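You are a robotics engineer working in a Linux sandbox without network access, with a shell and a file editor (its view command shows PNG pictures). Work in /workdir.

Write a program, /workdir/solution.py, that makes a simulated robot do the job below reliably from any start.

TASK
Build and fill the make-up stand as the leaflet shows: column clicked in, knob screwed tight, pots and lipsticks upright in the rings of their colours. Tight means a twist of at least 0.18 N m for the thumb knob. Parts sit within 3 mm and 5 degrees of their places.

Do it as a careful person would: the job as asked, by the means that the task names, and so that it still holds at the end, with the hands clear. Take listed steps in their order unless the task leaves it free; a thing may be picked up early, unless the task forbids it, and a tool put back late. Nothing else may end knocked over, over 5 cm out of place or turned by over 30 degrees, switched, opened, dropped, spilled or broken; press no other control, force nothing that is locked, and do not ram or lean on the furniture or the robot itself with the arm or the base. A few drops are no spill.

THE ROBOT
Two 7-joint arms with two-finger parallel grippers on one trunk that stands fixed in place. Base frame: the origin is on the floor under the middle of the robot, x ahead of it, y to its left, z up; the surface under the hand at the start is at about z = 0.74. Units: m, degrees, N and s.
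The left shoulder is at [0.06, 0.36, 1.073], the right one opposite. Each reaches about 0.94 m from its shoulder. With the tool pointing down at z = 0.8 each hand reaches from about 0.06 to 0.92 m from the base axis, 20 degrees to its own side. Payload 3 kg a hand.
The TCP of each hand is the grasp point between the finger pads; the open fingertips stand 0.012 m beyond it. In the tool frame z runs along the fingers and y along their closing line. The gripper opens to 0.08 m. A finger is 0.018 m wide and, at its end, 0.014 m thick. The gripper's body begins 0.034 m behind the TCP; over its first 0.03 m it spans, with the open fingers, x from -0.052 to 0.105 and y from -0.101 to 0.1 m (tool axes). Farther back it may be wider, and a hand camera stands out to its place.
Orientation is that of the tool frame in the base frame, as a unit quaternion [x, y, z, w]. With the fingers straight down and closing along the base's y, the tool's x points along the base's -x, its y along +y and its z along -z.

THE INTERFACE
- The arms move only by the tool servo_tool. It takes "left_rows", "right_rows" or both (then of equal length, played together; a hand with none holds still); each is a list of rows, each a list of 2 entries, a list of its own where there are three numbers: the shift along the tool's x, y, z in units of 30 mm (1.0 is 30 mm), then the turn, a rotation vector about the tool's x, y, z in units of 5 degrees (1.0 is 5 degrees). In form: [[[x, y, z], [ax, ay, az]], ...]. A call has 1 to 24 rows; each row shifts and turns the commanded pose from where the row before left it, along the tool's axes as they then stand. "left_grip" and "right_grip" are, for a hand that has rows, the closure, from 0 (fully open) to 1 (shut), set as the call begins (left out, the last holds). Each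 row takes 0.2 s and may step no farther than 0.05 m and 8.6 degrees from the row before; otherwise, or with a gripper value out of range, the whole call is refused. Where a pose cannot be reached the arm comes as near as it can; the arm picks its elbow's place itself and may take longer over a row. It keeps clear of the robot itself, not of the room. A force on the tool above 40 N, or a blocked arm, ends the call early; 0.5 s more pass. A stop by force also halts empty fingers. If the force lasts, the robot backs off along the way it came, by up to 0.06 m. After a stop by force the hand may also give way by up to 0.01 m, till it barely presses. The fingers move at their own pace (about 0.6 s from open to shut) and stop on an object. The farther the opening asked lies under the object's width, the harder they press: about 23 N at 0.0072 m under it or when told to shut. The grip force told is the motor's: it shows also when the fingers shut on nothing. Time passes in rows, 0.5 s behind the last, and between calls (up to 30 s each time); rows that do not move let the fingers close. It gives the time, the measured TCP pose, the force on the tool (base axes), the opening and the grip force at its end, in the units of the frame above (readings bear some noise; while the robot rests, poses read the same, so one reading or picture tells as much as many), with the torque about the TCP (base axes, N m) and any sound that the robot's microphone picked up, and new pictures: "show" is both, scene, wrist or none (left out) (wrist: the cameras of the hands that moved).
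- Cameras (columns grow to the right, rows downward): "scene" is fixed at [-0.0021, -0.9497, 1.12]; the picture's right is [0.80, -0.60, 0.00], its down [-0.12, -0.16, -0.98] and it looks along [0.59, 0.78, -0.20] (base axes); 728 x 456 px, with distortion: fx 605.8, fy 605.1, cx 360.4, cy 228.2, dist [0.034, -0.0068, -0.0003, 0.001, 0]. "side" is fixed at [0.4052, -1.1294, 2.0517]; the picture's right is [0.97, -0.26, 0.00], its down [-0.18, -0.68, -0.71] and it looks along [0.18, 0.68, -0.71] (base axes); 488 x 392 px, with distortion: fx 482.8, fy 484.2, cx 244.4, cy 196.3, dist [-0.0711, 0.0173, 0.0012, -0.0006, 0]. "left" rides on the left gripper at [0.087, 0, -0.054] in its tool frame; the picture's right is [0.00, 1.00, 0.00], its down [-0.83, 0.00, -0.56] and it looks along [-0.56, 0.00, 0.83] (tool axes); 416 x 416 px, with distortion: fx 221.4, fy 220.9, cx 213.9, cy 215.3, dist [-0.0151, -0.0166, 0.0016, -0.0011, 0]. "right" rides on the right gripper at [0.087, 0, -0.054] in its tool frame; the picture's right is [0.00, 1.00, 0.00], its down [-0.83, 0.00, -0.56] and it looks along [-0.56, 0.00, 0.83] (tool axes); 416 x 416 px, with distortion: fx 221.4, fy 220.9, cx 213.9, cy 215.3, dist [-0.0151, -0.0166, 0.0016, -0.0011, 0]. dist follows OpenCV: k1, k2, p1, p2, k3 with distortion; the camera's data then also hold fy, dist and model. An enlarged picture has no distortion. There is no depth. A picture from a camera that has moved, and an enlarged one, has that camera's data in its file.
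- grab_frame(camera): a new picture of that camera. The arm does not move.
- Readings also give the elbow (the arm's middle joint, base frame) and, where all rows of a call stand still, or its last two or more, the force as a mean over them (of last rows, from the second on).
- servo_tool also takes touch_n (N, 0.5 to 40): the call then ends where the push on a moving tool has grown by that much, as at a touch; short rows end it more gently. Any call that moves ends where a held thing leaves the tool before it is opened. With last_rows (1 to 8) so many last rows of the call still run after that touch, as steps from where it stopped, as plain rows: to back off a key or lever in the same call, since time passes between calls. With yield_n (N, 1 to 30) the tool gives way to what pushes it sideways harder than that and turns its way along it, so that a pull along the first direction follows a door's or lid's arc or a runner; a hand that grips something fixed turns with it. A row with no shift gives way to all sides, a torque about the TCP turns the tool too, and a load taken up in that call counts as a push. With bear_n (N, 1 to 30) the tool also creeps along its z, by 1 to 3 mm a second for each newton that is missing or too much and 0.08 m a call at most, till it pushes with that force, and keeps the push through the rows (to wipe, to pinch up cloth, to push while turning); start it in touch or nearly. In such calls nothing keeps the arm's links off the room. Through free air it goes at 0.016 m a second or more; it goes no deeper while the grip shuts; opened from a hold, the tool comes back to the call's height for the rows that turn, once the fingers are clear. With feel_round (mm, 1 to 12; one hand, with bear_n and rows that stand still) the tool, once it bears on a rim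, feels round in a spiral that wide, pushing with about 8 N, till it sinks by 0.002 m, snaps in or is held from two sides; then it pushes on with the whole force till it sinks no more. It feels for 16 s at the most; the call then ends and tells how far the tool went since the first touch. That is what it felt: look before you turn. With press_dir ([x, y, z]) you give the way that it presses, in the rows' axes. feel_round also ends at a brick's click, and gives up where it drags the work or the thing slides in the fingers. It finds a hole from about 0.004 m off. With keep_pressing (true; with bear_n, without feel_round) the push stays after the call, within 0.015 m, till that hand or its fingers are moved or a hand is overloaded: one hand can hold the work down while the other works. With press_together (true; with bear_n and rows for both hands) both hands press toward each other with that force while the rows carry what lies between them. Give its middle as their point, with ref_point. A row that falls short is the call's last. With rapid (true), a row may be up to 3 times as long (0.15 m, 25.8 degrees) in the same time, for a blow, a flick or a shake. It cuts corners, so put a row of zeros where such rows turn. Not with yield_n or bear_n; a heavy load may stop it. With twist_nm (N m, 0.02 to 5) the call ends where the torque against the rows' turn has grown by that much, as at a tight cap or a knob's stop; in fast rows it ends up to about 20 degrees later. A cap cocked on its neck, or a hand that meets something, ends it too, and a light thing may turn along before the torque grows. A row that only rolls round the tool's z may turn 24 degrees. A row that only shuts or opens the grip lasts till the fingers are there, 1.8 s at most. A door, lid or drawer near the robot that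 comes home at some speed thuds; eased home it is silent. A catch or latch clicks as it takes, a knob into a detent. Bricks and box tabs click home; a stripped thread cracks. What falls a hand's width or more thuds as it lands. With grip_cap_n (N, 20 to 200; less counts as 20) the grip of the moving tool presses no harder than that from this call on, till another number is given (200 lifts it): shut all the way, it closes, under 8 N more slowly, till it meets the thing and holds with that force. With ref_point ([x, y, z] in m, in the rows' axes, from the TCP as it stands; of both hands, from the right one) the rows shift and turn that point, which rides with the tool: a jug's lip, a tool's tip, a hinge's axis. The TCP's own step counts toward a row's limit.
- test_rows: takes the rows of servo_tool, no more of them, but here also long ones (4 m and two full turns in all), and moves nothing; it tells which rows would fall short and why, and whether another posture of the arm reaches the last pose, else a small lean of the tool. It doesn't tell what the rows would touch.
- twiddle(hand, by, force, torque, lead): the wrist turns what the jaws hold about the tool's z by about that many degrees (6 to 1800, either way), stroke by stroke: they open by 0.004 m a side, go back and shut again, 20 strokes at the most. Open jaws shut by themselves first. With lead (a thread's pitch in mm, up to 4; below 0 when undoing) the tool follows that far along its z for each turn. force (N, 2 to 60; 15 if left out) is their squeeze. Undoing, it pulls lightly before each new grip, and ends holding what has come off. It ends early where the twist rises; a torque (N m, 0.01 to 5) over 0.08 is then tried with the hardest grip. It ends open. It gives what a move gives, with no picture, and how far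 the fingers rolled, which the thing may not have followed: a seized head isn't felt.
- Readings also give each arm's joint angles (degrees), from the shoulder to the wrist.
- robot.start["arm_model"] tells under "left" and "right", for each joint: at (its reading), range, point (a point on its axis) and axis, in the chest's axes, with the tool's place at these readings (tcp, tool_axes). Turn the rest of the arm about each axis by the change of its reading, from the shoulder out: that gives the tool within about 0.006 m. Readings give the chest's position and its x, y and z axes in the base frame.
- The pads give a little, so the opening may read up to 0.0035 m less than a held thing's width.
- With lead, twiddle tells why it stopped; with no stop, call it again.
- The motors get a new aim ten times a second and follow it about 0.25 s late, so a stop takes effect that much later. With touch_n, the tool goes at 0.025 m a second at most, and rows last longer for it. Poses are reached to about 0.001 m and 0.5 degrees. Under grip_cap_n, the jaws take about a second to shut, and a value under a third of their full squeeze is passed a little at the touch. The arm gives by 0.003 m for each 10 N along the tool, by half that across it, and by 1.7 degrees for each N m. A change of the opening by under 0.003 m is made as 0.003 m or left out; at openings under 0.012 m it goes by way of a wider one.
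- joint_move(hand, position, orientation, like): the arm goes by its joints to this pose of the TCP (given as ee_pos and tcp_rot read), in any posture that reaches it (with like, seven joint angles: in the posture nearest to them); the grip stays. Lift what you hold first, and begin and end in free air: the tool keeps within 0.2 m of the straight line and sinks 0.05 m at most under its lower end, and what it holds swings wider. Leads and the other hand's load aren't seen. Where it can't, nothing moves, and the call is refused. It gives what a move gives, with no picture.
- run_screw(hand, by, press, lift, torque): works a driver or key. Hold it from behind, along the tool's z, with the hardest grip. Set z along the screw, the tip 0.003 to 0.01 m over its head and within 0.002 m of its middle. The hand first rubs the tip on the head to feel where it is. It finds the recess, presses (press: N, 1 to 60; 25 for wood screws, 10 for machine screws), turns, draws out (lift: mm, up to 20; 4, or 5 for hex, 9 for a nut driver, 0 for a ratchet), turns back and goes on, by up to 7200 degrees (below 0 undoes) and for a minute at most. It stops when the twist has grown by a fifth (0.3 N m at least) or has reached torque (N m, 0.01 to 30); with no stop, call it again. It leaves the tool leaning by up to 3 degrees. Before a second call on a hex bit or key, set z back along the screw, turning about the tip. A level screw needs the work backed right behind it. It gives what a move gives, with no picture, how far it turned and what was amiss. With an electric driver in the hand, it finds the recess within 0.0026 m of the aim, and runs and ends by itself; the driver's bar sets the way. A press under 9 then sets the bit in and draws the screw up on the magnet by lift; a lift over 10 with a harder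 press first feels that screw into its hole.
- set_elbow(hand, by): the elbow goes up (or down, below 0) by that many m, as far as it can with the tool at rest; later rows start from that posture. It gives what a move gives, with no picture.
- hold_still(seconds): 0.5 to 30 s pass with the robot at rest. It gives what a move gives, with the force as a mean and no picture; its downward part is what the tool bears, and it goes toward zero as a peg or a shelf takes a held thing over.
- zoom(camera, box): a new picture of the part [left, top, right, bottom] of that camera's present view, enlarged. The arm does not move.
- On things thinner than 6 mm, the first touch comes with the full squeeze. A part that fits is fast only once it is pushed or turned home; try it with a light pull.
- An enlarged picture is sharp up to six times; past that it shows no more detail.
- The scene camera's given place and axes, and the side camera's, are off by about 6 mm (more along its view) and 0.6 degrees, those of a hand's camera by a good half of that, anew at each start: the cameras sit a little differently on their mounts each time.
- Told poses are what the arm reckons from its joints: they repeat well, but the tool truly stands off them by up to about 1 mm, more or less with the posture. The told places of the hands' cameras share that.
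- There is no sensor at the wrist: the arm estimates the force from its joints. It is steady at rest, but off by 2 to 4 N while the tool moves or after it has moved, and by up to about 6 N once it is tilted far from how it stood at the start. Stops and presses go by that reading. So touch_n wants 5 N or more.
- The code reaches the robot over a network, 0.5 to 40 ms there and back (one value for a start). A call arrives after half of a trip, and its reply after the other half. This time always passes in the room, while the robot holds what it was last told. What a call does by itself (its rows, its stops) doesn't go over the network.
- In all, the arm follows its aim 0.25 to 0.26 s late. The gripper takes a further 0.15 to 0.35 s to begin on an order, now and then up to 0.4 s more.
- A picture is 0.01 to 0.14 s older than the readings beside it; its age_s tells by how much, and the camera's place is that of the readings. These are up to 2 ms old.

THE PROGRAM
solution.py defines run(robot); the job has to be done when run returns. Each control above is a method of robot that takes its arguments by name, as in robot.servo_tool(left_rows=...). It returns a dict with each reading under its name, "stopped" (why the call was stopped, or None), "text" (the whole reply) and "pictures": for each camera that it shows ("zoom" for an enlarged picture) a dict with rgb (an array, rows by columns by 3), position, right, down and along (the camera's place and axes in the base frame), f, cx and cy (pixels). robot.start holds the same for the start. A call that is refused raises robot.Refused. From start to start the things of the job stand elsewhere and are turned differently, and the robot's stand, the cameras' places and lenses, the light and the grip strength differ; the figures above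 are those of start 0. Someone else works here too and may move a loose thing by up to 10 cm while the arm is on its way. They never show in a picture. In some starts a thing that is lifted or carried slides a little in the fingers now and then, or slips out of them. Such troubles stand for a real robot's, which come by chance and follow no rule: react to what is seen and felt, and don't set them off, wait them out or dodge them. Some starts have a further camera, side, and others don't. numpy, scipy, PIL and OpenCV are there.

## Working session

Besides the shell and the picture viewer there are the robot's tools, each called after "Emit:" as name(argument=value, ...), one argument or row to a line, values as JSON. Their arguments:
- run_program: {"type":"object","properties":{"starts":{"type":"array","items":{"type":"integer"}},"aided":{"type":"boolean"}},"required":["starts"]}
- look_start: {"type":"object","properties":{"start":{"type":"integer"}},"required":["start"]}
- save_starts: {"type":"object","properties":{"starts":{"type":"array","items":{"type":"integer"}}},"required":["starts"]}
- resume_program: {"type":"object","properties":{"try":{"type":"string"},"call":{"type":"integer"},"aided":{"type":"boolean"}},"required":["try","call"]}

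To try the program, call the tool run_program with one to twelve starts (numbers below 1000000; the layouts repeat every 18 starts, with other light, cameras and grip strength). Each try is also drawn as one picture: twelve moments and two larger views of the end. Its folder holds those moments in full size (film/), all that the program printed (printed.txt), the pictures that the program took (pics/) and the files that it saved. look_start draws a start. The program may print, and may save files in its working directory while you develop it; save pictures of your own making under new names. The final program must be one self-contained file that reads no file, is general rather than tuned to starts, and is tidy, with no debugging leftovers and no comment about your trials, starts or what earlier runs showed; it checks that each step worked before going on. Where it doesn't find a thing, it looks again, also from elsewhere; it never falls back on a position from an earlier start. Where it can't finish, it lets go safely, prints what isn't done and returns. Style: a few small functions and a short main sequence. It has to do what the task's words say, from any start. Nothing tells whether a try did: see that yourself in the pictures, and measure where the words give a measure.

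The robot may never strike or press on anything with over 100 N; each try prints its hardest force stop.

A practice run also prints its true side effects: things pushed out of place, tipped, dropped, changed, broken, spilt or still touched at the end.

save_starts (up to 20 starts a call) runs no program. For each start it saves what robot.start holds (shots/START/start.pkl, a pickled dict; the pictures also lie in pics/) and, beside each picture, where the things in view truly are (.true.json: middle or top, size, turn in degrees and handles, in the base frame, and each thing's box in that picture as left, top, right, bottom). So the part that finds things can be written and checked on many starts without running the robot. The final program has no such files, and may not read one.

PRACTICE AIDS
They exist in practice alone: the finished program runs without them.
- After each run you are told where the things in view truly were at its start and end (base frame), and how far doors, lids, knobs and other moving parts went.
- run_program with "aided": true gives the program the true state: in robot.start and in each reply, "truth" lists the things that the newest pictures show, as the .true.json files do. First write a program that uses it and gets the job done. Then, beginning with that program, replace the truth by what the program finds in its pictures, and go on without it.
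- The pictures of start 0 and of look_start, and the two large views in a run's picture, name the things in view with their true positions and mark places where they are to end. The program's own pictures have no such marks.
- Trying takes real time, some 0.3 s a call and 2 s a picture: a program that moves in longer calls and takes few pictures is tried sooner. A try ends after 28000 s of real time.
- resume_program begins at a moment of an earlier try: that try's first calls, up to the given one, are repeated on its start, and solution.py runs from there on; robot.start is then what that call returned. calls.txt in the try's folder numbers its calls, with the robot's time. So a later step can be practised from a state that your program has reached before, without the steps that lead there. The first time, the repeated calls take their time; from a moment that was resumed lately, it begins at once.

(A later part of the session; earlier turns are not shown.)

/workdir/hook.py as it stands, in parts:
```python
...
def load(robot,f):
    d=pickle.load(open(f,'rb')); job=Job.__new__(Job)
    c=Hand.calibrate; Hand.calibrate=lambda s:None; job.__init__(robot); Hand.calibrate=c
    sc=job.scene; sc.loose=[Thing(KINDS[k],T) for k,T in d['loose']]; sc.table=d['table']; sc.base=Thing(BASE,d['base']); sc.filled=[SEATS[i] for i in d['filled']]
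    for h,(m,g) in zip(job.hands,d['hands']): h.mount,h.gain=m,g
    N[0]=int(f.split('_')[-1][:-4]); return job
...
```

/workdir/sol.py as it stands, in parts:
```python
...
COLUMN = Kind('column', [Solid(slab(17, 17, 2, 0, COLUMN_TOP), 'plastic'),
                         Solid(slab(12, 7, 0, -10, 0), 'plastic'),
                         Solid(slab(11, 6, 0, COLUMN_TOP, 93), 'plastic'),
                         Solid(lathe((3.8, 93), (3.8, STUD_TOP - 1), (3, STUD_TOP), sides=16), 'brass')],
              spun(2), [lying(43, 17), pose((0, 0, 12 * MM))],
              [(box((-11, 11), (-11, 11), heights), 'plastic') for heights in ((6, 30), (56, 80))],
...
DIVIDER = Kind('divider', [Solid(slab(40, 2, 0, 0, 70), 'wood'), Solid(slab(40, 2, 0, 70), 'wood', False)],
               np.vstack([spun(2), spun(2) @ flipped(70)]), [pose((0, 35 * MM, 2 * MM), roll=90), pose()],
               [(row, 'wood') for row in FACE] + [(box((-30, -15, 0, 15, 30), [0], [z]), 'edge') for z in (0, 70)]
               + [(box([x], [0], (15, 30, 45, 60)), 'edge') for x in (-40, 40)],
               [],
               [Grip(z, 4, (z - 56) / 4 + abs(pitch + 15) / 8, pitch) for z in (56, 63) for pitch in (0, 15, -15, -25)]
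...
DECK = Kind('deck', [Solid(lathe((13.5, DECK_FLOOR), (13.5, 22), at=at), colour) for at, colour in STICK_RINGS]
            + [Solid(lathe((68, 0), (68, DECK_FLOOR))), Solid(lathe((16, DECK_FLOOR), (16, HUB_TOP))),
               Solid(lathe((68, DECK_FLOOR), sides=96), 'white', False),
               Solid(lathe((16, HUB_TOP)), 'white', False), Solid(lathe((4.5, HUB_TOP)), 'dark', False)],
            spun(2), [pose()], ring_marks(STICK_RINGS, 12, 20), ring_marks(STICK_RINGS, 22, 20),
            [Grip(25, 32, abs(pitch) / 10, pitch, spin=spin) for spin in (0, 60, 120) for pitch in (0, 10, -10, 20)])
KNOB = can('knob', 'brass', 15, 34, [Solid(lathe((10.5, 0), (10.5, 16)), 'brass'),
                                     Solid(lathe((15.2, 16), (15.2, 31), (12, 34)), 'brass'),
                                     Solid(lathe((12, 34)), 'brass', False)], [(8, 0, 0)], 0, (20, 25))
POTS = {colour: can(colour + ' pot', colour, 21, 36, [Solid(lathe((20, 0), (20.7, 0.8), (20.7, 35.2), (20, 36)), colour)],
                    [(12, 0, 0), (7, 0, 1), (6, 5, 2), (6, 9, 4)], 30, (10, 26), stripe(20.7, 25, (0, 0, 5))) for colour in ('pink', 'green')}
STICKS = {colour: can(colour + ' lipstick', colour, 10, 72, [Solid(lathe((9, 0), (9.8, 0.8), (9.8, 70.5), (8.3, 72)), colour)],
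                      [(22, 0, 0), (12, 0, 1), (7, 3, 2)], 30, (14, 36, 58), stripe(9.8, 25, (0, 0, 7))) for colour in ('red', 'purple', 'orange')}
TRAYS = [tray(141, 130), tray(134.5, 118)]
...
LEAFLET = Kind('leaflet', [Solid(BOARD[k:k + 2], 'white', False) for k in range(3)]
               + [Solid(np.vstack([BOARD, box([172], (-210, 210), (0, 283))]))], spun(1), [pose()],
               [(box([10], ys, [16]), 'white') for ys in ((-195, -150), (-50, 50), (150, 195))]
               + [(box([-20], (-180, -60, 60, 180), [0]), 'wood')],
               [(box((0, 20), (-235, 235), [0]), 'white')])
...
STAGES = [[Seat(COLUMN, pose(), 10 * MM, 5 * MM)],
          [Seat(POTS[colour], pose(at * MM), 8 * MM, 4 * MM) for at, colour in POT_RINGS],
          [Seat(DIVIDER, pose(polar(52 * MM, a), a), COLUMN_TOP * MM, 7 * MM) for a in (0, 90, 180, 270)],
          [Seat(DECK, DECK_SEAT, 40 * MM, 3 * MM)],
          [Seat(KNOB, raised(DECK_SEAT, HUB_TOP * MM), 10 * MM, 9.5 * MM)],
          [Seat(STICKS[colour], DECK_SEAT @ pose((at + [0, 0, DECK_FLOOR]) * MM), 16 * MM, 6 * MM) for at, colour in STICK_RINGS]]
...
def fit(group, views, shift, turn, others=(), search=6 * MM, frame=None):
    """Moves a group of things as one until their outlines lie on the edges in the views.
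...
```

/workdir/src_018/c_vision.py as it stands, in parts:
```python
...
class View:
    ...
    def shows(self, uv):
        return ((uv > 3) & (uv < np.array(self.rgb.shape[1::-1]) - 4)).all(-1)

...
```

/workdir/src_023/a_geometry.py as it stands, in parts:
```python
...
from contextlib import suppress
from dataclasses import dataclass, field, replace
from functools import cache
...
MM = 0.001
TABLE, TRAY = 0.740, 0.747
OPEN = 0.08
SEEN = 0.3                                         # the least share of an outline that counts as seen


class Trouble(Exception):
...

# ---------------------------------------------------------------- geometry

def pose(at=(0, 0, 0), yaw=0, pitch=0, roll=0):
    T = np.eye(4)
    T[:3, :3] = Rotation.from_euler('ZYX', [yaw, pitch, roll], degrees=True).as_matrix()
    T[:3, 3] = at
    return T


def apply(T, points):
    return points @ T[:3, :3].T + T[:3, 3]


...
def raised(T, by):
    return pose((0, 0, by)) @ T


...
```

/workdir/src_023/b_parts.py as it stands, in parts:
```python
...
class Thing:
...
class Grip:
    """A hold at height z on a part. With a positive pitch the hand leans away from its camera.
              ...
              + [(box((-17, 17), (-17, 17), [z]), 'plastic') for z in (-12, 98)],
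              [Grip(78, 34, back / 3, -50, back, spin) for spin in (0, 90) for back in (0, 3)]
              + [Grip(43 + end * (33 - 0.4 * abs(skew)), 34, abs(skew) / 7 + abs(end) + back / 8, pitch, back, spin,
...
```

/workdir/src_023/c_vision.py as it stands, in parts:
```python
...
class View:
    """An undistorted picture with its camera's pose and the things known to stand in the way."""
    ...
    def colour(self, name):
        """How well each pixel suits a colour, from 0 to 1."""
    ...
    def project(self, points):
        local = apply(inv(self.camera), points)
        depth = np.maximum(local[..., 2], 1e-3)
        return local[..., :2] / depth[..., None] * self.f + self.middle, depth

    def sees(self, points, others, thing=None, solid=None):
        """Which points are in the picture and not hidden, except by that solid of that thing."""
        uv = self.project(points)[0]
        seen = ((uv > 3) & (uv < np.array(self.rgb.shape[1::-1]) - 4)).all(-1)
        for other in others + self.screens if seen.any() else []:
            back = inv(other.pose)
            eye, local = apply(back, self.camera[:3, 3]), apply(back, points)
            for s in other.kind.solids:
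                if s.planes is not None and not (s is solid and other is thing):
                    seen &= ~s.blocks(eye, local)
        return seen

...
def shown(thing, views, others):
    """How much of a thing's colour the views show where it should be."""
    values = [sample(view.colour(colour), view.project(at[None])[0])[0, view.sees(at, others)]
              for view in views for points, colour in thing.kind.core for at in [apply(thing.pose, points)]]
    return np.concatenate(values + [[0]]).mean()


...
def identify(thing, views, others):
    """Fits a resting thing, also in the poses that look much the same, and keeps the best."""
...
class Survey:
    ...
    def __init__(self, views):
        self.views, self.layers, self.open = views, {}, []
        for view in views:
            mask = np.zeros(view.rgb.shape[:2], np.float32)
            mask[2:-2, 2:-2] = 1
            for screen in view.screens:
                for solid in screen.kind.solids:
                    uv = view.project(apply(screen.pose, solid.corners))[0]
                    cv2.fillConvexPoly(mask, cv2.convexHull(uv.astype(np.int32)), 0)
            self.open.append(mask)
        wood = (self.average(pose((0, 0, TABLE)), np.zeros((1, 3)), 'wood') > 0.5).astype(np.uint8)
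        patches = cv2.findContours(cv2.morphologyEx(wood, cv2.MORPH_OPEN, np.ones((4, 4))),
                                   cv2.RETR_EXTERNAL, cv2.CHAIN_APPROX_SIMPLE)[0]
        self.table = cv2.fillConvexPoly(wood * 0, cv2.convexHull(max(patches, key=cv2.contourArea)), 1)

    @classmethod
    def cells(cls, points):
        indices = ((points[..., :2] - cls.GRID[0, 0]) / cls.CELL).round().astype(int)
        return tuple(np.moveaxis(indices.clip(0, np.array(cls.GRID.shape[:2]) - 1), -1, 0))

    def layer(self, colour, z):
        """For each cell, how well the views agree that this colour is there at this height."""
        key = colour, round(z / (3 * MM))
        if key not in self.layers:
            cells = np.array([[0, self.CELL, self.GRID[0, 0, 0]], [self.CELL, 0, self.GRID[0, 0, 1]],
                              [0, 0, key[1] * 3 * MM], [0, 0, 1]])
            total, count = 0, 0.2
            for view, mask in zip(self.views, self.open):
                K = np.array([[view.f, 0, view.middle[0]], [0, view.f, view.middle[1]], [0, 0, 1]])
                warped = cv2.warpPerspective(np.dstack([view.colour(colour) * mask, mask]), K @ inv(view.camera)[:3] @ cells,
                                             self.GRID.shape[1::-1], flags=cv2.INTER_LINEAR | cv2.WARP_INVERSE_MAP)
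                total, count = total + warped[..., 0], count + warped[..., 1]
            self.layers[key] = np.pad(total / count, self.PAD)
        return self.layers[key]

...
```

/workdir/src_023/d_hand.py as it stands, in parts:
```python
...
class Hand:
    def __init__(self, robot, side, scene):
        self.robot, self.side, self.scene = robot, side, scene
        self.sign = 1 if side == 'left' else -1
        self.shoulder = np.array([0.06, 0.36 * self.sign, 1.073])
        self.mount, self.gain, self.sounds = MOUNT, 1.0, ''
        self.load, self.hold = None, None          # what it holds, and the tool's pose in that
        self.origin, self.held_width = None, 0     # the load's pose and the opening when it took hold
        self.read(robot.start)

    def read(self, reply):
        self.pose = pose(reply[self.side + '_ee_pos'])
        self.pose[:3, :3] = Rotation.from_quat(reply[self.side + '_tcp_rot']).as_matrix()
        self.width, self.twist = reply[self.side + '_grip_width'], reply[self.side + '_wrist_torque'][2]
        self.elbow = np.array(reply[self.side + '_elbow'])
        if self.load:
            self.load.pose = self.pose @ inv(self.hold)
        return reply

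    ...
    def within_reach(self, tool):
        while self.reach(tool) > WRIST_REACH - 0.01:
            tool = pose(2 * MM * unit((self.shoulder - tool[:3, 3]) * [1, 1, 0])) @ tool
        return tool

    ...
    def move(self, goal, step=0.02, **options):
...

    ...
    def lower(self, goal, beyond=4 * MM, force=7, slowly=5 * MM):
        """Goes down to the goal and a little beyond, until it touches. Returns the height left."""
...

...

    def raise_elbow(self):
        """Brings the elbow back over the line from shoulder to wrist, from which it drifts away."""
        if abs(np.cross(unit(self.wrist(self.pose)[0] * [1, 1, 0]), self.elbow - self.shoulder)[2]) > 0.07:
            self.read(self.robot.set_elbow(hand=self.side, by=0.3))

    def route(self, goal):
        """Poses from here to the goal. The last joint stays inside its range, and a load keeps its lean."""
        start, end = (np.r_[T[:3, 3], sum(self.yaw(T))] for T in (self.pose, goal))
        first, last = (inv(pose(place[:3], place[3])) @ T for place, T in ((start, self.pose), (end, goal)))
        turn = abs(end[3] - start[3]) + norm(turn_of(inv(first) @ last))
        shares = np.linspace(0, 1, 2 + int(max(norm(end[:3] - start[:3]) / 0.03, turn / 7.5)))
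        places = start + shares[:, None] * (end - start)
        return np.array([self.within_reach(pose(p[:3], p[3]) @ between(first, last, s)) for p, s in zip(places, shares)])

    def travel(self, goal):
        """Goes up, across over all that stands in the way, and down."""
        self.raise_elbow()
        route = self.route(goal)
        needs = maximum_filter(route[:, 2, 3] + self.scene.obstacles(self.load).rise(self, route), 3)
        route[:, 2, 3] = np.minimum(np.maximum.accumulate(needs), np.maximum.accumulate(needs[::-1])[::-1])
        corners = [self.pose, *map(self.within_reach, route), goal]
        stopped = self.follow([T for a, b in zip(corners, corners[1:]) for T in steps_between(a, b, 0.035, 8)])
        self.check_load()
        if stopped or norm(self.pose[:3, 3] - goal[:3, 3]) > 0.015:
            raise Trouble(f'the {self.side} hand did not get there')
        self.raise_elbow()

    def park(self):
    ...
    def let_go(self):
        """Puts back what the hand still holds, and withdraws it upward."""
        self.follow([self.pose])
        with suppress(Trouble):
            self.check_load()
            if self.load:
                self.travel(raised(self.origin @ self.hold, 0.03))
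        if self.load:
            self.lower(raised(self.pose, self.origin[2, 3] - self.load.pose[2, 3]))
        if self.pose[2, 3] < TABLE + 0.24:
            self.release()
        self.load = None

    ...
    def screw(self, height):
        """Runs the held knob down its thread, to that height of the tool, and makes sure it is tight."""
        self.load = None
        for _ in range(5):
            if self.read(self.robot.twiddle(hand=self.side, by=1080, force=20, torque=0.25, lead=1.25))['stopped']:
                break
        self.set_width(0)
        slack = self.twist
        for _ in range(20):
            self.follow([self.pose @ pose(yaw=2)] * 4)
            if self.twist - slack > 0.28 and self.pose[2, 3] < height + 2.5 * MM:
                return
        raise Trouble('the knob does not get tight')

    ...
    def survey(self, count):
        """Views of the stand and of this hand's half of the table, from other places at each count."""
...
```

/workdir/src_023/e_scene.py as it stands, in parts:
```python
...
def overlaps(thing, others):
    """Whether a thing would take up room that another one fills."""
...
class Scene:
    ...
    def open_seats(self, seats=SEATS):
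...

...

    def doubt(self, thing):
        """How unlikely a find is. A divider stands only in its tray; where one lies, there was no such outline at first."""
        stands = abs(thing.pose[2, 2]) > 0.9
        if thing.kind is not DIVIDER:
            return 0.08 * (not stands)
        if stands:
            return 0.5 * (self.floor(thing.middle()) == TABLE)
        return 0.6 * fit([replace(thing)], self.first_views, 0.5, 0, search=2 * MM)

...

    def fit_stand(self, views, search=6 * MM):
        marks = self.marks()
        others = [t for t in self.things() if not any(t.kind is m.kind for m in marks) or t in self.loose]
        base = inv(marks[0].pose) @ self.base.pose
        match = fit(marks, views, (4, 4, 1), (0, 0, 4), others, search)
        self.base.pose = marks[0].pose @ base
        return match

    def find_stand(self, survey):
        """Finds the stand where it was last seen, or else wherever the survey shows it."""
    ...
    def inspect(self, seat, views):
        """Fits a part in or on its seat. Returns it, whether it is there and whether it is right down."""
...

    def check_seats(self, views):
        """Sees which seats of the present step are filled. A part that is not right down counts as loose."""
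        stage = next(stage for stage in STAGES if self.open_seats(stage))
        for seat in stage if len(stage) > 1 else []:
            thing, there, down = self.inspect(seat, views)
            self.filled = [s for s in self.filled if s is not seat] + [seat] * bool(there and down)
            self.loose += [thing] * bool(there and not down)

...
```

```bash
cd /workdir; python3 - <<'E'
import re
def sub(f,a,b,n=1):
    s=open('src/'+f).read(); assert s.count(a)>=1,(f,a); assert n==0 or s.count(a)==n,(f,a,s.count(a)); open('src/'+f,'w').write(s.replace(a,b))
# parts
sub('b_parts.py',"[Grip(78, 34, back / 3, -50, back, spin) for spin in (0, 90) for back in (0, 3)]",
 "[Grip(78, 34, cost, pitch, back, spin) for spin in (0, 90) for pitch, back, cost in ((-45, 3, 0), (-42, 5, 2), (-50, 3, 4))]")
# hand
sub('d_hand.py',"        self.elbow = np.array(reply[self.side + '_elbow'])\n","        self.joints = np.array(reply[self.side + '_joint angles'])\n")
s=open('src/d_hand.py').read(); i=s.index("    def raise_elbow"); j=s.index("    def route")
s=s[:i]+'''    def tuck_elbow(self):
        """Brings the elbow back over the line from shoulder to wrist, from which it drifts on every round trip."""
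        like = self.joints + self.joints[2] * np.array([1, 0, -1, 0, 0, 0, 0])
        with suppress(self.robot.Refused):
            self.read(self.robot.joint_move(hand=self.side, position=self.pose[:3, 3].tolist(), like=like.tolist(),
                                            orientation=Rotation.from_matrix(self.pose[:3, :3]).as_quat().tolist()))

'''+s[j:]
open('src/d_hand.py','w').write(s)
sub('d_hand.py','''        self.raise_elbow()
        route =''','''        route =''')
sub('d_hand.py','''        corners = [self.pose, *map(self.within_reach, route), goal]
''','''        route = [self.within_reach(T) for T in route]
        if not self.load and abs(self.joints[2]) > 20 and not self.move(route[0], 0.035):
            self.tuck_elbow()
        corners = [self.pose, *route, goal]
''')
sub('d_hand.py','''did not get there')
        self.raise_elbow()
''','''did not get there')
''')
sub('d_hand.py',"# the load's pose and the opening when it took hold","# the tool's pose and the opening when it took hold")
sub('d_hand.py','''                self.travel(raised(self.origin @ self.hold, 0.03))
        if self.load:
            self.lower(raised(self.pose, self.origin[2, 3] - self.load.pose[2, 3]))
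''','''                self.travel(raised(self.origin, 0.03))
        if self.load:
            self.lower(raised(self.pose, self.origin[2, 3] - self.pose[2, 3]))
''')
sub('d_hand.py',"self.pose[2, 3] < height + 2.5 * MM:","self.pose[2, 3] < height + 6 * MM:")
# vision
sub('c_vision.py','''    def sees(self''','''    def paint(self, image, thing, solid, value):
        uv = self.project(apply(thing.pose, solid.corners))[0]
        cv2.fillConvexPoly(image, cv2.convexHull(uv.clip(-1e4, 1e4).astype(np.int32)), value)

    def unexplained(self, colour, things):
        """Like colour, but without what the things and the bare table account for."""
        expected = np.full_like(self.hsv[0], colour == 'wood')
        alike = (colour, 'white', None) if colour == 'plastic' else (colour,)
        for thing, solid in sorted(((t, s) for t in things for s in t.kind.solids), key=lambda pair: pair[1].colour in alike):
            self.paint(expected, thing, solid, float(solid.colour in alike))
        return self.colour(colour) * (1 - cv2.dilate(expected, np.ones((7, 7))))

    def sees(self''')
sub('c_vision.py','''                for solid in screen.kind.solids:
                    uv = view.project(apply(screen.pose, solid.corners))[0]
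                    cv2.fillConvexPoly(mask, cv2.convexHull(uv.astype(np.int32)), 0)
''','''                for solid in screen.kind.solids:
                    view.paint(mask, screen, solid, 0)
''')
sub('c_vision.py','''    @classmethod
    def cells''','''    def without(self, things):
        """The same survey, blind to these things."""
        other = copy(self)
        other.layers, other.colour = {}, cache(lambda view, name: view.unexplained(name, things))
        return other

    @classmethod
    def cells''')
sub('c_vision.py',"self.views, self.layers, self.open = views, {}, []","self.views, self.colour, self.layers, self.open = views, View.colour, {}, []")
sub('c_vision.py',"np.dstack([view.colour(colour) * mask, mask])","np.dstack([self.colour(view, colour) * mask, mask])")
sub('a_geometry.py',"from dataclasses","from copy import copy\nfrom dataclasses")
E
cat > t30.py <<'E'
# list later surveys and what lay about
import glob,re,sys
for d in sorted(glob.glob('runs/0[12]*')):
    try: L=open(d+'/log.txt').read().split('\n')
    except: continue
    seen=set()
    for l in L:
        m=re.match(r'\[(\d+)\] SURVEY (\d+) loose (\d+) filled; down: (.*)',l)
        if m and int(m[1])>30 and glob.glob(f'{d}/views_{int(m[1]):03d}.pkl'):
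            k=re.findall(r"\('([a-z ]+)'",m[4]); k=tuple(x for x in k if x!='column')
            if (k or int(m[2])+int(m[3])!=20) and (k,m[3]) not in seen: seen.add((k,m[3])); print(d[5:],m[1],m[2],m[3],m[4][:120].replace("'",''))
E
python3 t30.py
```

```text
020_start127 294 14 6 [(divider, (912.9 -153.1 742.4))]
020_start127 384 13 7 [(divider, (776.3 -47.2 742.6))]
020_start127 497 13 7 [(divider, (919.6 -181.1 742.3)), (divider, (943.5 -87.0 742.4))]
020_start127 554 11 7 []
020_start132 246 18 0 [(column, (969.8 295.9 758.0))]
020_start135 354 16 4 [(divider, (759.3 -8.0 743.1))]
020_start135 733 15 5 [(divider, (747.3 -8.7 743.3))]
020_start135 1016 14 6 [(divider, (568.9 -221.8 742.9))]
020_start135 1187 14 6 [(divider, (774.6 -5.7 744.3)), (divider, (575.0 -209.1 741.2))]
020_start136 73 20 0 [(column, (666.6 161.6 759.1)), (purple lipstick, (546.4 -311.0 750.1))]
020_start136 559 7 12 []
020_start136 696 6 13 []
020_start136 859 4 15 []
020_start138 197 19 0 []
020_start138 335 20 0 [(divider, (676.9 -150.1 742.5))]
020_start143 359 14 6 [(divider, (570.0 -106.3 741.4))]
020_start143 568 14 6 [(divider, (665.3 453.1 750.6)), (divider, (711.0 558.2 749.0))]
020_start143 803 14 6 [(divider, (714.4 557.4 749.3)), (divider, (671.7 447.7 750.1)), (divider, (778.9 -372.4 742.6))]
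020_start143 959 13 7 [(divider, (696.3 453.0 749.9)), (divider, (825.3 -60.7 742.9))]
023_start146 747 9 10 []
023_start151 75 20 0 [(column, (859.1 158.9 757.1)), (knob, (573.6 341.0 755.0))]
023_start151 259 14 6 [(divider, (651.3 160.3 742.1))]
023_start151 494 9 10 []
023_start152 342 12 7 [(divider, (646.5 256.5 749.1))]
023_start152 388 12 6 []
023_start152 498 14 6 [(divider, (647.4 200.3 742.1))]
023_start152 571 11 7 []
023_start152 751 13 7 [(divider, (650.1 200.2 742.0)), (divider, (770.5 -103.3 742.0))]
023_start158 877 11 9 [(knob, (783.9 452.4 762.0))]
```

```bash
cd /workdir; cat > ed.py <<'E'
def sub(f,a,b,n=1):
    s=open('/workdir/src/'+f).read(); assert s.count(a)>=1,(f,a); assert n==0 or s.count(a)==n,(f,a,s.count(a)); open('/workdir/src/'+f,'w').write(s.replace(a,b))
def block(f,start,end,new):
    s=open('/workdir/src/'+f).read(); i=s.index(start); j=s.index(end,i) if end else len(s); open('/workdir/src/'+f,'w').write(s[:i]+new+s[j:])
E
python3 - <<'E'
from ed import *
block('e_scene.py',"    def doubt(self","    def fit_stand",'''    def merit(self, thing, match, views):
        """How believable a find is. A divider stands only in its tray; where one lies, there was no such outline at first."""
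        merit, stands = match + 0.4 * shown(thing, views, self.things()), abs(thing.pose[2, 2]) > 0.9
        if thing.kind is not DIVIDER:
            return merit - 0.08 * (not stands)
        if stands:
            return merit - 0.5 * (self.floor(thing.middle()) == TABLE)
        return merit - 0.6 * fit([replace(thing)], self.first_views, 0.5, 0, search=2 * MM)

    def resting(self, survey, kind, count):
        """Finds of a kind that stand or lie level on the table or a tray, with their merits."""
        for rest in kind.rests:
            for score, T in survey.guesses(kind, raised(rest, (TABLE + TRAY) / 2), 4 * count + 2):
                floor = TABLE if kind in TRAYS else self.floor(apply(T, kind.middle()))
                thing = Thing(kind, raised(T, floor - (TABLE + TRAY) / 2))
                if score > 0.1 and not overlaps(thing, self.things()):
                    match = identify(thing, survey.views, self.things())
                    yield from [(self.merit(thing, match, survey.views), thing)] * bool(match > SEEN)

    def fallen(self, survey, kind):
        """Finds of a kind that lie anyhow, on or against other things, with their merits."""
        others = self.things()
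        strays = survey.without(others)
        guesses = [guess for rest in kind.rests for height in (5, 20, 35, 55, 85, 110, 125)
                   for guess in strays.guesses(kind, raised(rest, TABLE + height * MM), 1)]
        for _, T in sorted(guesses, key=lambda guess: -guess[0])[:3]:
            middle = pose(apply(T, kind.middle()))
            for yaw, lean in [(0, 0), *product((0, 90, 180, 270), (25,)), *product((45, 135, 225, 315), (50,))]:
                thing = Thing(kind, middle @ pose(yaw=yaw, pitch=lean) @ pose(yaw=-yaw) @ inv(middle) @ T)
                for shift, turn in ((12, 25), (4, 8)):
                    match = fit([thing], survey.views, shift, turn, others, 1.3 * shift * MM)
                if match > SEEN and thing.corners()[:, 2].min() > TABLE - 4 * MM:
                    yield self.merit(thing, match, survey.views) - 0.1, thing

    def adopt(self, finds, count, least=0.0):
        """Adds the best finds to the loose things, up to a count. Returns how many are still missing."""
        for merit, thing in sorted(finds, key=lambda find: -find[0]):
            if count and merit > least and not overlaps(thing, self.things()):
                self.loose.append(thing)
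                count -= 1
        return count

    def find(self, survey, kind, count, anyhow=False):
        """Adds up to so many loose things of a kind that the survey shows."""
        finds = list(self.resting(survey, kind, count)) if count > 0 else []
        count = self.adopt(finds, count, SURE)
        while count > 0 and anyhow:
            finds += self.fallen(survey, kind)
            if self.adopt(finds, 1):
                break
            count -= 1
        self.adopt(finds, count)

''')
block('e_scene.py',"    def check_seats","# ------",'''    def check_seats(self, stage, views):
        """Sees which seats of a step are filled. A part that is not right down or not yet fast counts as loose."""
        for seat in stage:
            thing, there, down = self.inspect(seat, views)
            done = there and down and seat.kind not in (COLUMN, KNOB)
            self.filled = [s for s in self.filled if s is not seat] + [seat] * bool(done)
            self.loose += [thing] * bool(there and not done)

    def update(self, survey):
        self.loose, self.table, self.first_views = [], survey.table, self.first_views or survey.views
        stage = next(stage for stage in STAGES if self.open_seats(stage))
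        for kind in (*TRAYS, LEAFLET):
            self.find(survey, kind, 1)
        self.find_stand(survey)
        self.check_seats(stage, survey.views)
        for kind in (DECK, COLUMN, KNOB, *POTS.values(), *STICKS.values(), DIVIDER):
            missing = sum(s.kind is kind for s in self.open_seats()) - sum(t.kind is kind for t in self.loose)
            self.find(survey, kind, missing, survey.views is not self.first_views and any(s.kind is kind for s in stage))


''')
sub('a_geometry.py',"that counts as seen\n","that counts as seen\nSURE = 0.95                                        # the merit from which a find needs no second thought\n")
E
./build.sh; cat t23.py; cat t4.py
```

```text
# re-run Scene.update on logged later surveys
from dv import *
import glob,sys,re
for a in sys.argv[1:]:
    d,n=a.split(':'); d=glob.glob('runs/*_start'+d if '_' not in d else 'runs/'+d)[0]; V=pickle.load(open(d+'/views_%03d.pkl'%int(n),'rb'))
    st=pickle.load(open([f for f in sorted(glob.glob(d+'/state_*.pkl')) if int(f[-7:-4])<int(n)][-1],'rb')); sc=Scene()
    if 'built' in st: sc.base=Thing(BASE,st['built'][0][1]); sc.filled=[s for i,s in enumerate(SEATS) if i not in st['open']]
    else: sc.base=Thing(BASE,st['base']); sc.filled=[SEATS[i] for i in st['filled']]
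    sc.first_views=pickle.load(open(sorted(glob.glob(d+'/views_*'))[0],'rb')); I=sc.inspect; out=[]
    def insp(seat,v): r=I(seat,v); out.append('%s%.2f%s'%('F' if seat in sc.filled else 'o',r[1],'' if r[2] else '^'+f1(r[0].pose[:3,3]-sc.place(seat)[:3,3],1000))); return r
    sc.inspect=insp; F=sc.find; Q=[]
    def find(S,k,n):
        F(S,k,n)
        if n>0: Q.extend('%s %.2f %s%s'%(k.name,q,f1(t.middle(),1000),'' if t in sc.loose else ' x') for q,t in sc.dbg if t.pose[2,2]<.9 and k is not COLUMN and (t in sc.loose or not overlaps(t,sc.loose) and q>.55) or t in sc.loose and q<.7)
    sc.find=find; sc.update(Survey(V))
    print(a,out,'missing',len(sc.open_seats())+3-len(sc.loose),Q)
from t6 import *
import glob
for s in map(int,sys.argv[1:]):
    t0=time.time(); new=[f for d in sorted(glob.glob('runs/0[1-9]*')) if int(d.split('start')[1])%18==s and d>'runs/018' and not d.endswith('138') for f in sorted(glob.glob(d+'/views_0[12]*'))[:1]]
    S,sc=detect(pickle.load(open(new[-1],'rb')) if new else views(s)); E=errs(sc,s); save(sc,f'v/scene{s}.pkl')
    print(s,new[-1][5:17] if new else '',len(sc.loose),'lying',[t.kind.name for t in sc.loose if t.pose[2,2]<.9 and t.kind is not COLUMN],'max',abs(E).max(0).round(),' '.join(n+str([round(float(x),2) for x in q]).replace(' ','').replace('0.','.') for n,q in sc.log[4:] if not q or q[0]<.75 or q[1:] and q[0]-q[1]<.3))
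```

```bash
cd /workdir && ls && wc -l src/*.py && cat src/a_geometry.py src/b_parts.py
```

```text
__pycache__
all4.sh
build.sh
c1.py
c2.py
cal.py
devlib.py
dv.py
ed.py
fc.npy
full.py
geo.py
hook.py
lg.sh
m1.npy
m1.py
m10.py
m2.py
m3.py
m4.py
m5.py
m6.py
m7.py
m8.py
m9.py
mont.py
mounts.pkl
ortho.py
pics
runs
shots
sol.py
solution.py
src
src_018
src_020
src_023
st.py
start0
t1.py
t10.py
t11.py
t12.py
t13.py
t14.py
t15.py
t16.py
t17.py
t18.py
t19.py
t2.py
t20.py
t21.py
t22.py
t23.py
t24.py
t25.py
t26.py
t27.py
t28.py
t29.py
t3.py
t30.py
t4.py
t5.py
t6.py
t7.py
t8.py
t9.py
tr.py
truth.py
v
  117 src/a_geometry.py
  178 src/b_parts.py
  262 src/c_vision.py
  260 src/d_hand.py
  307 src/e_scene.py
  242 src/f_job.py
 1366 total
"""Builds and fills the make-up stand: column, pots, dividers, deck, knob, lipsticks.

Every part is a set of coloured convex solids. The same solids serve to find the part in
the hand cameras' pictures, to measure its pose by its outline, and to keep the hand clear.
Lengths are in metres, except in the part drawings, which are in millimetres.
"""
from collections import Counter
from contextlib import suppress
from copy import copy
from dataclasses import dataclass, field, replace
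from functools import cache
from itertools import product

import cv2
import numpy as np
from numpy.linalg import inv, norm
from scipy.ndimage import maximum_filter
from scipy.spatial import ConvexHull, KDTree
from scipy.spatial.transform import Rotation

MM = 0.001
TABLE, TRAY = 0.740, 0.747
OPEN = 0.08
SEEN = 0.3                                         # the least share of an outline that counts as seen
SURE = 0.95                                        # the merit from which a find needs no second thought


class Trouble(Exception):
    """A step did not work; the scene has to be looked at again."""


# ---------------------------------------------------------------- geometry

def pose(at=(0, 0, 0), yaw=0, pitch=0, roll=0):
    T = np.eye(4)
    T[:3, :3] = Rotation.from_euler('ZYX', [yaw, pitch, roll], degrees=True).as_matrix()
    T[:3, 3] = at
    return T


def apply(T, points):
    return points @ T[:3, :3].T + T[:3, 3]


def spun(count):
    return np.array([pose(yaw=360 * k / count) for k in range(count)])


def raised(T, by):
    return pose((0, 0, by)) @ T


def heading(v):
    return np.degrees(np.arctan2(v[..., 1], v[..., 0]))


def polar(radius, angle, z=0):
    return np.array([radius * np.cos(np.radians(angle)), radius * np.sin(np.radians(angle)), z])


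def turn_of(T):
    return Rotation.from_matrix(T[:3, :3]).as_rotvec(degrees=True)


def unit(v):
    return v / (norm(v, axis=-1, keepdims=True) + 1e-12)


def wrapped(angle):
    return (angle + 180) % 360 - 180


def between(start, end, share):
    """A pose on the straight line and the shortest turn."""
    T = pose(start[:3, 3] * (1 - share) + end[:3, 3] * share)
    T[:3, :3] = start[:3, :3] @ Rotation.from_rotvec(share * turn_of(inv(start) @ end), degrees=True).as_matrix()
    return T


def steps_between(start, end, step, turn=5):
    count = int(max(norm(end[:3, 3] - start[:3, 3]) / step, norm(turn_of(inv(start) @ end)) / turn)) + 1
    return [between(start, end, k / count) for k in range(1, count + 1)]


def box(xs, ys, zs):
    return np.array(list(product(xs, ys, zs))) * MM


def lathe(*profile, at=(0, 0, 0), sides=40):
    return np.array([polar(r, a * 360 / sides, z) + at for r, z in profile for a in range(sides)]) * MM


def slab(x, y, bevel, *heights):
    return np.vstack([box((-x + dx, x - dx), (-y + dy, y - dy), heights)
                      for dx, dy in ((bevel, 0), (0, bevel))])


class Solid:
    """A convex shape of one colour. Flat and hollow ones hide nothing."""

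    def __init__(self, corners, colour=None, hides=True):
        self.corners, self.colour, self.planes = corners, colour, None
        if hides:
            self.planes = np.unique(ConvexHull(corners).equations.round(6), axis=0)

    def depth_outside(self, points):
        return (points @ self.planes[:, :3].T + self.planes[:, 3]).max(-1)

    def blocks(self, eye, points):
        """Which of the lines of sight from the eye to the points pass through the solid."""
        start = self.planes[:, :3] @ eye + self.planes[:, 3] + 0.2 * MM
        slope = (points - eye) @ self.planes[:, :3].T + 1e-12
        enter = np.where(slope < 0, -start / slope, 0).max(1)
        leave = np.where(slope > 0, -start / slope, 1).min(1)
        return enter < np.minimum(leave, 0.995)


# ---------------------------------------------------------------- the parts

@dataclass(eq=False)
class Kind:
    name: str
    solids: list
    likes: np.ndarray = None                       # turns after which it is just the same
    rests: list = field(default_factory=list)      # poses in which it can stand or lie at z = 0
    core: list = field(default_factory=list)       # (points, colour): where it shows that colour
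    halo: list = field(default_factory=list)       # (points, colour): where that colour has ended
    grips: list = field(default_factory=list)
    twins: list = field(default_factory=list)      # other poses with nearly the same outline
    mark: np.ndarray = None                        # rows of points across what tells its ends apart

    def middle(self):
        corners = np.vstack([s.corners for s in self.solids])
        return (corners.min(0) + corners.max(0)) / 2

    def has_heading(self, T):
        """Whether a turn about the vertical makes a difference to the part in that pose."""
        return len(self.likes) < 24 or abs(T[2, 2]) < 0.9


@dataclass(eq=False)
class Thing:
    kind: Kind
    pose: np.ndarray

    def corners(self):
        return apply(self.pose, np.vstack([s.corners for s in self.kind.solids]))

    def middle(self):
        return apply(self.pose, self.kind.middle())


class Grip:
    """A hold at height z on a part. With a positive pitch the hand leans away from its camera.

    back takes the part out to the fingertips. A skew grip may turn the part as it closes.
    A rough grip only serves to bring the part to a better place.
    """

    def __init__(self, z, width, cost, pitch=0, back=0, spin=0, x=0, y=0, roll=0, skew=0, rough=False):
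        self.hold, self.approach = (pose(yaw=spin) @ pose(np.array([x, y, z]) * MM, roll=roll + turn)
                                    @ pose(pitch=180 + pitch) @ pose((0, 0, -back * MM)) for turn in (0, skew))
        self.width, self.cost, self.skew, self.rough = width * MM, cost, skew, rough
        self.opening = min((width + 12 + 1.2 * abs(skew)) * MM, OPEN)


def lying(half_length, height):
    return pose((-half_length * MM, 0, height * MM), pitch=90)


def flipped(height):
    return pose((0, 0, height * MM), roll=180)


def stripe(radius, z, across):
    """Rows of points round a part, each reaching so far to both sides."""
    row = np.linspace(-1, 1, 9)[:, None] * across + [radius, 0, z]
    return np.array([apply(pose(yaw=a), row) for a in range(0, 360, 15)]) * MM


def can(name, colour, radius, height, solids, holds, lean, waists, mark=None):
    """A round part. holds: (depth under its top, back, cost). lean: the most pitch for fitting it.

    waists: the heights at which it can be taken when it lies or stands on its head.
    """
    halo = [np.array([polar(radius + 6, a + turn, z) for turn in (-25, 25) for z in (0, height)]) * MM
            for a in (0, 90, 180, 270)] + [lathe((radius / 2, z), sides=4) for z in (-12, height + 12)]
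    core = lathe((radius - 3, 3), (radius - 3, height / 2), (radius - 3, height - 1), sides=6)
    grips = [Grip(height - depth, 2 * radius, cost + abs(pitch) / 15, pitch, back, rough=abs(pitch) > lean)
             for depth, back, cost in holds for pitch in (0, 15, -15, 30, -30, 36, 40, 45, -45)]
    grips += [Grip(z, 2 * radius, 3 + back / 5, side * pitch, back, rough=True) for z in waists for back in (0, 5, 10)
              for side in (1, -1) for pitch in (45, 52, 70, 90, 110, 128, 135)]
    return Kind(name, solids, spun(24), [pose(), lying(height / 2, radius)], [(core, colour)], [(h, colour) for h in halo],
                grips, [flipped(height)], mark)


def tray(x, y):
    def border(inset, z, count):
        along = np.linspace(-1, 1, count)
        return np.vstack([box(along * (x - inset - 8), (inset - y, y - inset), [z]),
                          box((inset - x, x - inset), along * (y - inset - 8), [z])])
    return Kind('tray', [Solid(border(0, 9, 24), 'tray', False), Solid(border(4, 13, 24), None, False)], spun(2), [pose()],
                [(border(6, 7, 6), 'tray')], [(border(-6, 7, 6), 'tray')])


def ring_marks(rings, radius, z):
    return [(lathe((radius, z), at=at, sides=8), colour) for at, colour in rings]


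BASE_RADIUS, BASE_FLOOR, RIM_TOP = 95.5, 18, 20
COLUMN_TOP, STUD_TOP, DECK_FLOOR, HUB_TOP = 86, 126, 6, 30
POT_RINGS = [(polar(57, 45 + 90 * k), ('pink', 'green')[k % 2]) for k in range(4)]
STICK_RINGS = [(polar(49, 60 * k), ('red', 'purple', 'orange')[k % 3]) for k in range(6)]

BASE = Kind('base', [Solid(lathe((24.85, 0), (24.85, 7.4), (24, 8.2), at=at), colour, False) for at, colour in POT_RINGS]
            + [Solid(box((-12.3, 12.3), (-7.2, 7.2), [0]), 'dark', False),
               Solid(lathe((BASE_RADIUS, RIM_TOP), sides=96), 'white', False),
               Solid(lathe((BASE_RADIUS, -BASE_FLOOR), (BASE_RADIUS, 0)))],
            spun(2), [pose((0, 0, BASE_FLOOR * MM))],
            ring_marks(POT_RINGS, 23.5, 3) + [(lathe((94, 16), sides=16), 'white')],
            ring_marks(POT_RINGS, 34, 3) + [(lathe((110, RIM_TOP), sides=16), 'white')],
            [Grip(22, 3, 0, spin=a + b, y=y) for a in (0, 90) for b in (20, 45, 70) for y in (-94, 94)])

COLUMN = Kind('column', [Solid(slab(17, 17, 2, 0, COLUMN_TOP), 'plastic'),
                         Solid(slab(12, 7, 0, -10, 0), 'plastic'),
                         Solid(slab(11, 6, 0, COLUMN_TOP, 93), 'plastic'),
                         Solid(lathe((3.8, 93), (3.8, STUD_TOP - 1), (3, STUD_TOP), sides=16), 'brass')],
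              spun(2), [lying(43, 17), pose((0, 0, 12 * MM))],
              [(box((-11, 11), (-11, 11), heights), 'plastic') for heights in ((6, 30), (56, 80))],
              [(apply(pose(yaw=a), box([23], (-17, 17), (10, 43, 76))), 'plastic') for a in (0, 90, 180, 270)]
              + [(box((-17, 17), (-17, 17), [z]), 'plastic') for z in (-12, 98)],
              [Grip(78, 34, cost, pitch, back, spin) for spin in (0, 90) for pitch, back, cost in ((-45, 3, 0), (-42, 5, 2), (-50, 3, 4))]
              + [Grip(43 + end * (33 - 0.4 * abs(skew)), 34, abs(skew) / 7 + abs(end) + back / 8, pitch, back, spin,
                      skew=skew, rough=True) for end in (-1, 0, 1) for back in (4, 12)
                 for pitch in (-130, -110, -90, -65, 50, 65, 90, 110, 125, 135) for spin in (0, 90)
                 for skew in (0, -15, 15, -25, 25, -35, 35)],
              [pose(yaw=a) for a in range(15, 180, 15)] + [flipped(COLUMN_TOP) @ pose(yaw=a) for a in (0, 90)],
              np.vstack([stripe(3.8, z, (0, 9, 0))[::2] for z in (106, 113, 120)]))

FACE = [box((-30, -10, 10, 30), [0], [z]) for z in (15, 40, 60)]
DIVIDER = Kind('divider', [Solid(slab(40, 2, 0, 0, 70), 'wood'), Solid(slab(40, 2, 0, 70), 'wood', False)],
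               np.vstack([spun(2), spun(2) @ flipped(70)]), [pose((0, 35 * MM, 2 * MM), roll=90), pose()],
               [(row, 'wood') for row in FACE] + [(box((-30, -15, 0, 15, 30), [0], [z]), 'edge') for z in (0, 70)]
               + [(box([x], [0], (15, 30, 45, 60)), 'edge') for x in (-40, 40)],
               [],
               [Grip(z, 4, (z - 56) / 4 + abs(pitch + 15) / 8, pitch) for z in (56, 63) for pitch in (0, 15, -15, -25)]
               + [Grip(35, 70, abs(pitch) / 10 + abs(x) / 20, pitch, 11.5 + abs(pitch) / 6, x=x, roll=roll, rough=True)
                  for roll in (90, -90) for x in (0, 22, -22) for pitch in (0, 15, -15, 30)])

DECK = Kind('deck', [Solid(lathe((13.5, DECK_FLOOR), (13.5, 22), at=at), colour) for at, colour in STICK_RINGS]
            + [Solid(lathe((68, 0), (68, DECK_FLOOR))), Solid(lathe((16, DECK_FLOOR), (16, HUB_TOP))),
               Solid(lathe((68, DECK_FLOOR), sides=96), 'white', False),
               Solid(lathe((16, HUB_TOP)), 'white', False), Solid(lathe((4.5, HUB_TOP)), 'dark', False)],
            spun(2), [pose()], ring_marks(STICK_RINGS, 12, 20), ring_marks(STICK_RINGS, 22, 20),
            [Grip(25, 32, abs(pitch) / 10, pitch, spin=spin) for spin in (0, 60, 120) for pitch in (0, 10, -10, 20)])

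KNOB = can('knob', 'brass', 15, 34, [Solid(lathe((10.5, 0), (10.5, 16)), 'brass'),
                                     Solid(lathe((15.2, 16), (15.2, 31), (12, 34)), 'brass'),
                                     Solid(lathe((12, 34)), 'brass', False)], [(8, 0, 0)], 0, (20, 25))

POTS = {colour: can(colour + ' pot', colour, 21, 36, [Solid(lathe((20, 0), (20.7, 0.8), (20.7, 35.2), (20, 36)), colour)],
                    [(12, 0, 0), (7, 0, 1), (6, 5, 2), (6, 9, 4)], 30, (10, 26), stripe(20.7, 25, (0, 0, 5))) for colour in ('pink', 'green')}

STICKS = {colour: can(colour + ' lipstick', colour, 10, 72, [Solid(lathe((9, 0), (9.8, 0.8), (9.8, 70.5), (8.3, 72)), colour)],
                      [(22, 0, 0), (12, 0, 1), (7, 3, 2)], 30, (14, 36, 58), stripe(9.8, 25, (0, 0, 7))) for colour in ('red', 'purple', 'orange')}

TRAYS = [tray(141, 130), tray(134.5, 118)]

BOARD = np.array([(100, -210, 165), (0, -210, 0), (0, 210, 0), (100, 210, 165)]) * MM
LEAFLET = Kind('leaflet', [Solid(BOARD[k:k + 2], 'white', False) for k in range(3)]
               + [Solid(np.vstack([BOARD, box([172], (-210, 210), (0, 283))]))], spun(1), [pose()],
               [(box([10], ys, [16]), 'white') for ys in ((-195, -150), (-50, 50), (150, 195))]
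               + [(box([-20], (-180, -60, 60, 180), [0]), 'wood')],
               [(box((0, 20), (-235, 235), [0]), 'white')])


@dataclass(eq=False)
class Seat:
    """Where a part belongs, in the frame of the base."""
    kind: Kind
    pose: np.ndarray
    depth: float                                   # how far above that it first meets the stand
    play: float                                    # how far above it may stop under a light push


DECK_SEAT = pose((0, 0, COLUMN_TOP * MM))
STAGES = [[Seat(COLUMN, pose(), 10 * MM, 5 * MM)],
          [Seat(POTS[colour], pose(at * MM), 8 * MM, 4 * MM) for at, colour in POT_RINGS],
          [Seat(DIVIDER, pose(polar(52 * MM, a), a), COLUMN_TOP * MM, 7 * MM) for a in (0, 90, 180, 270)],
          [Seat(DECK, DECK_SEAT, 40 * MM, 3 * MM)],
          [Seat(KNOB, raised(DECK_SEAT, HUB_TOP * MM), 10 * MM, 9.5 * MM)],
          [Seat(STICKS[colour], DECK_SEAT @ pose((at + [0, 0, DECK_FLOOR]) * MM), 16 * MM, 6 * MM) for at, colour in STICK_RINGS]]
SEATS = [seat for stage in STAGES for seat in stage]
```

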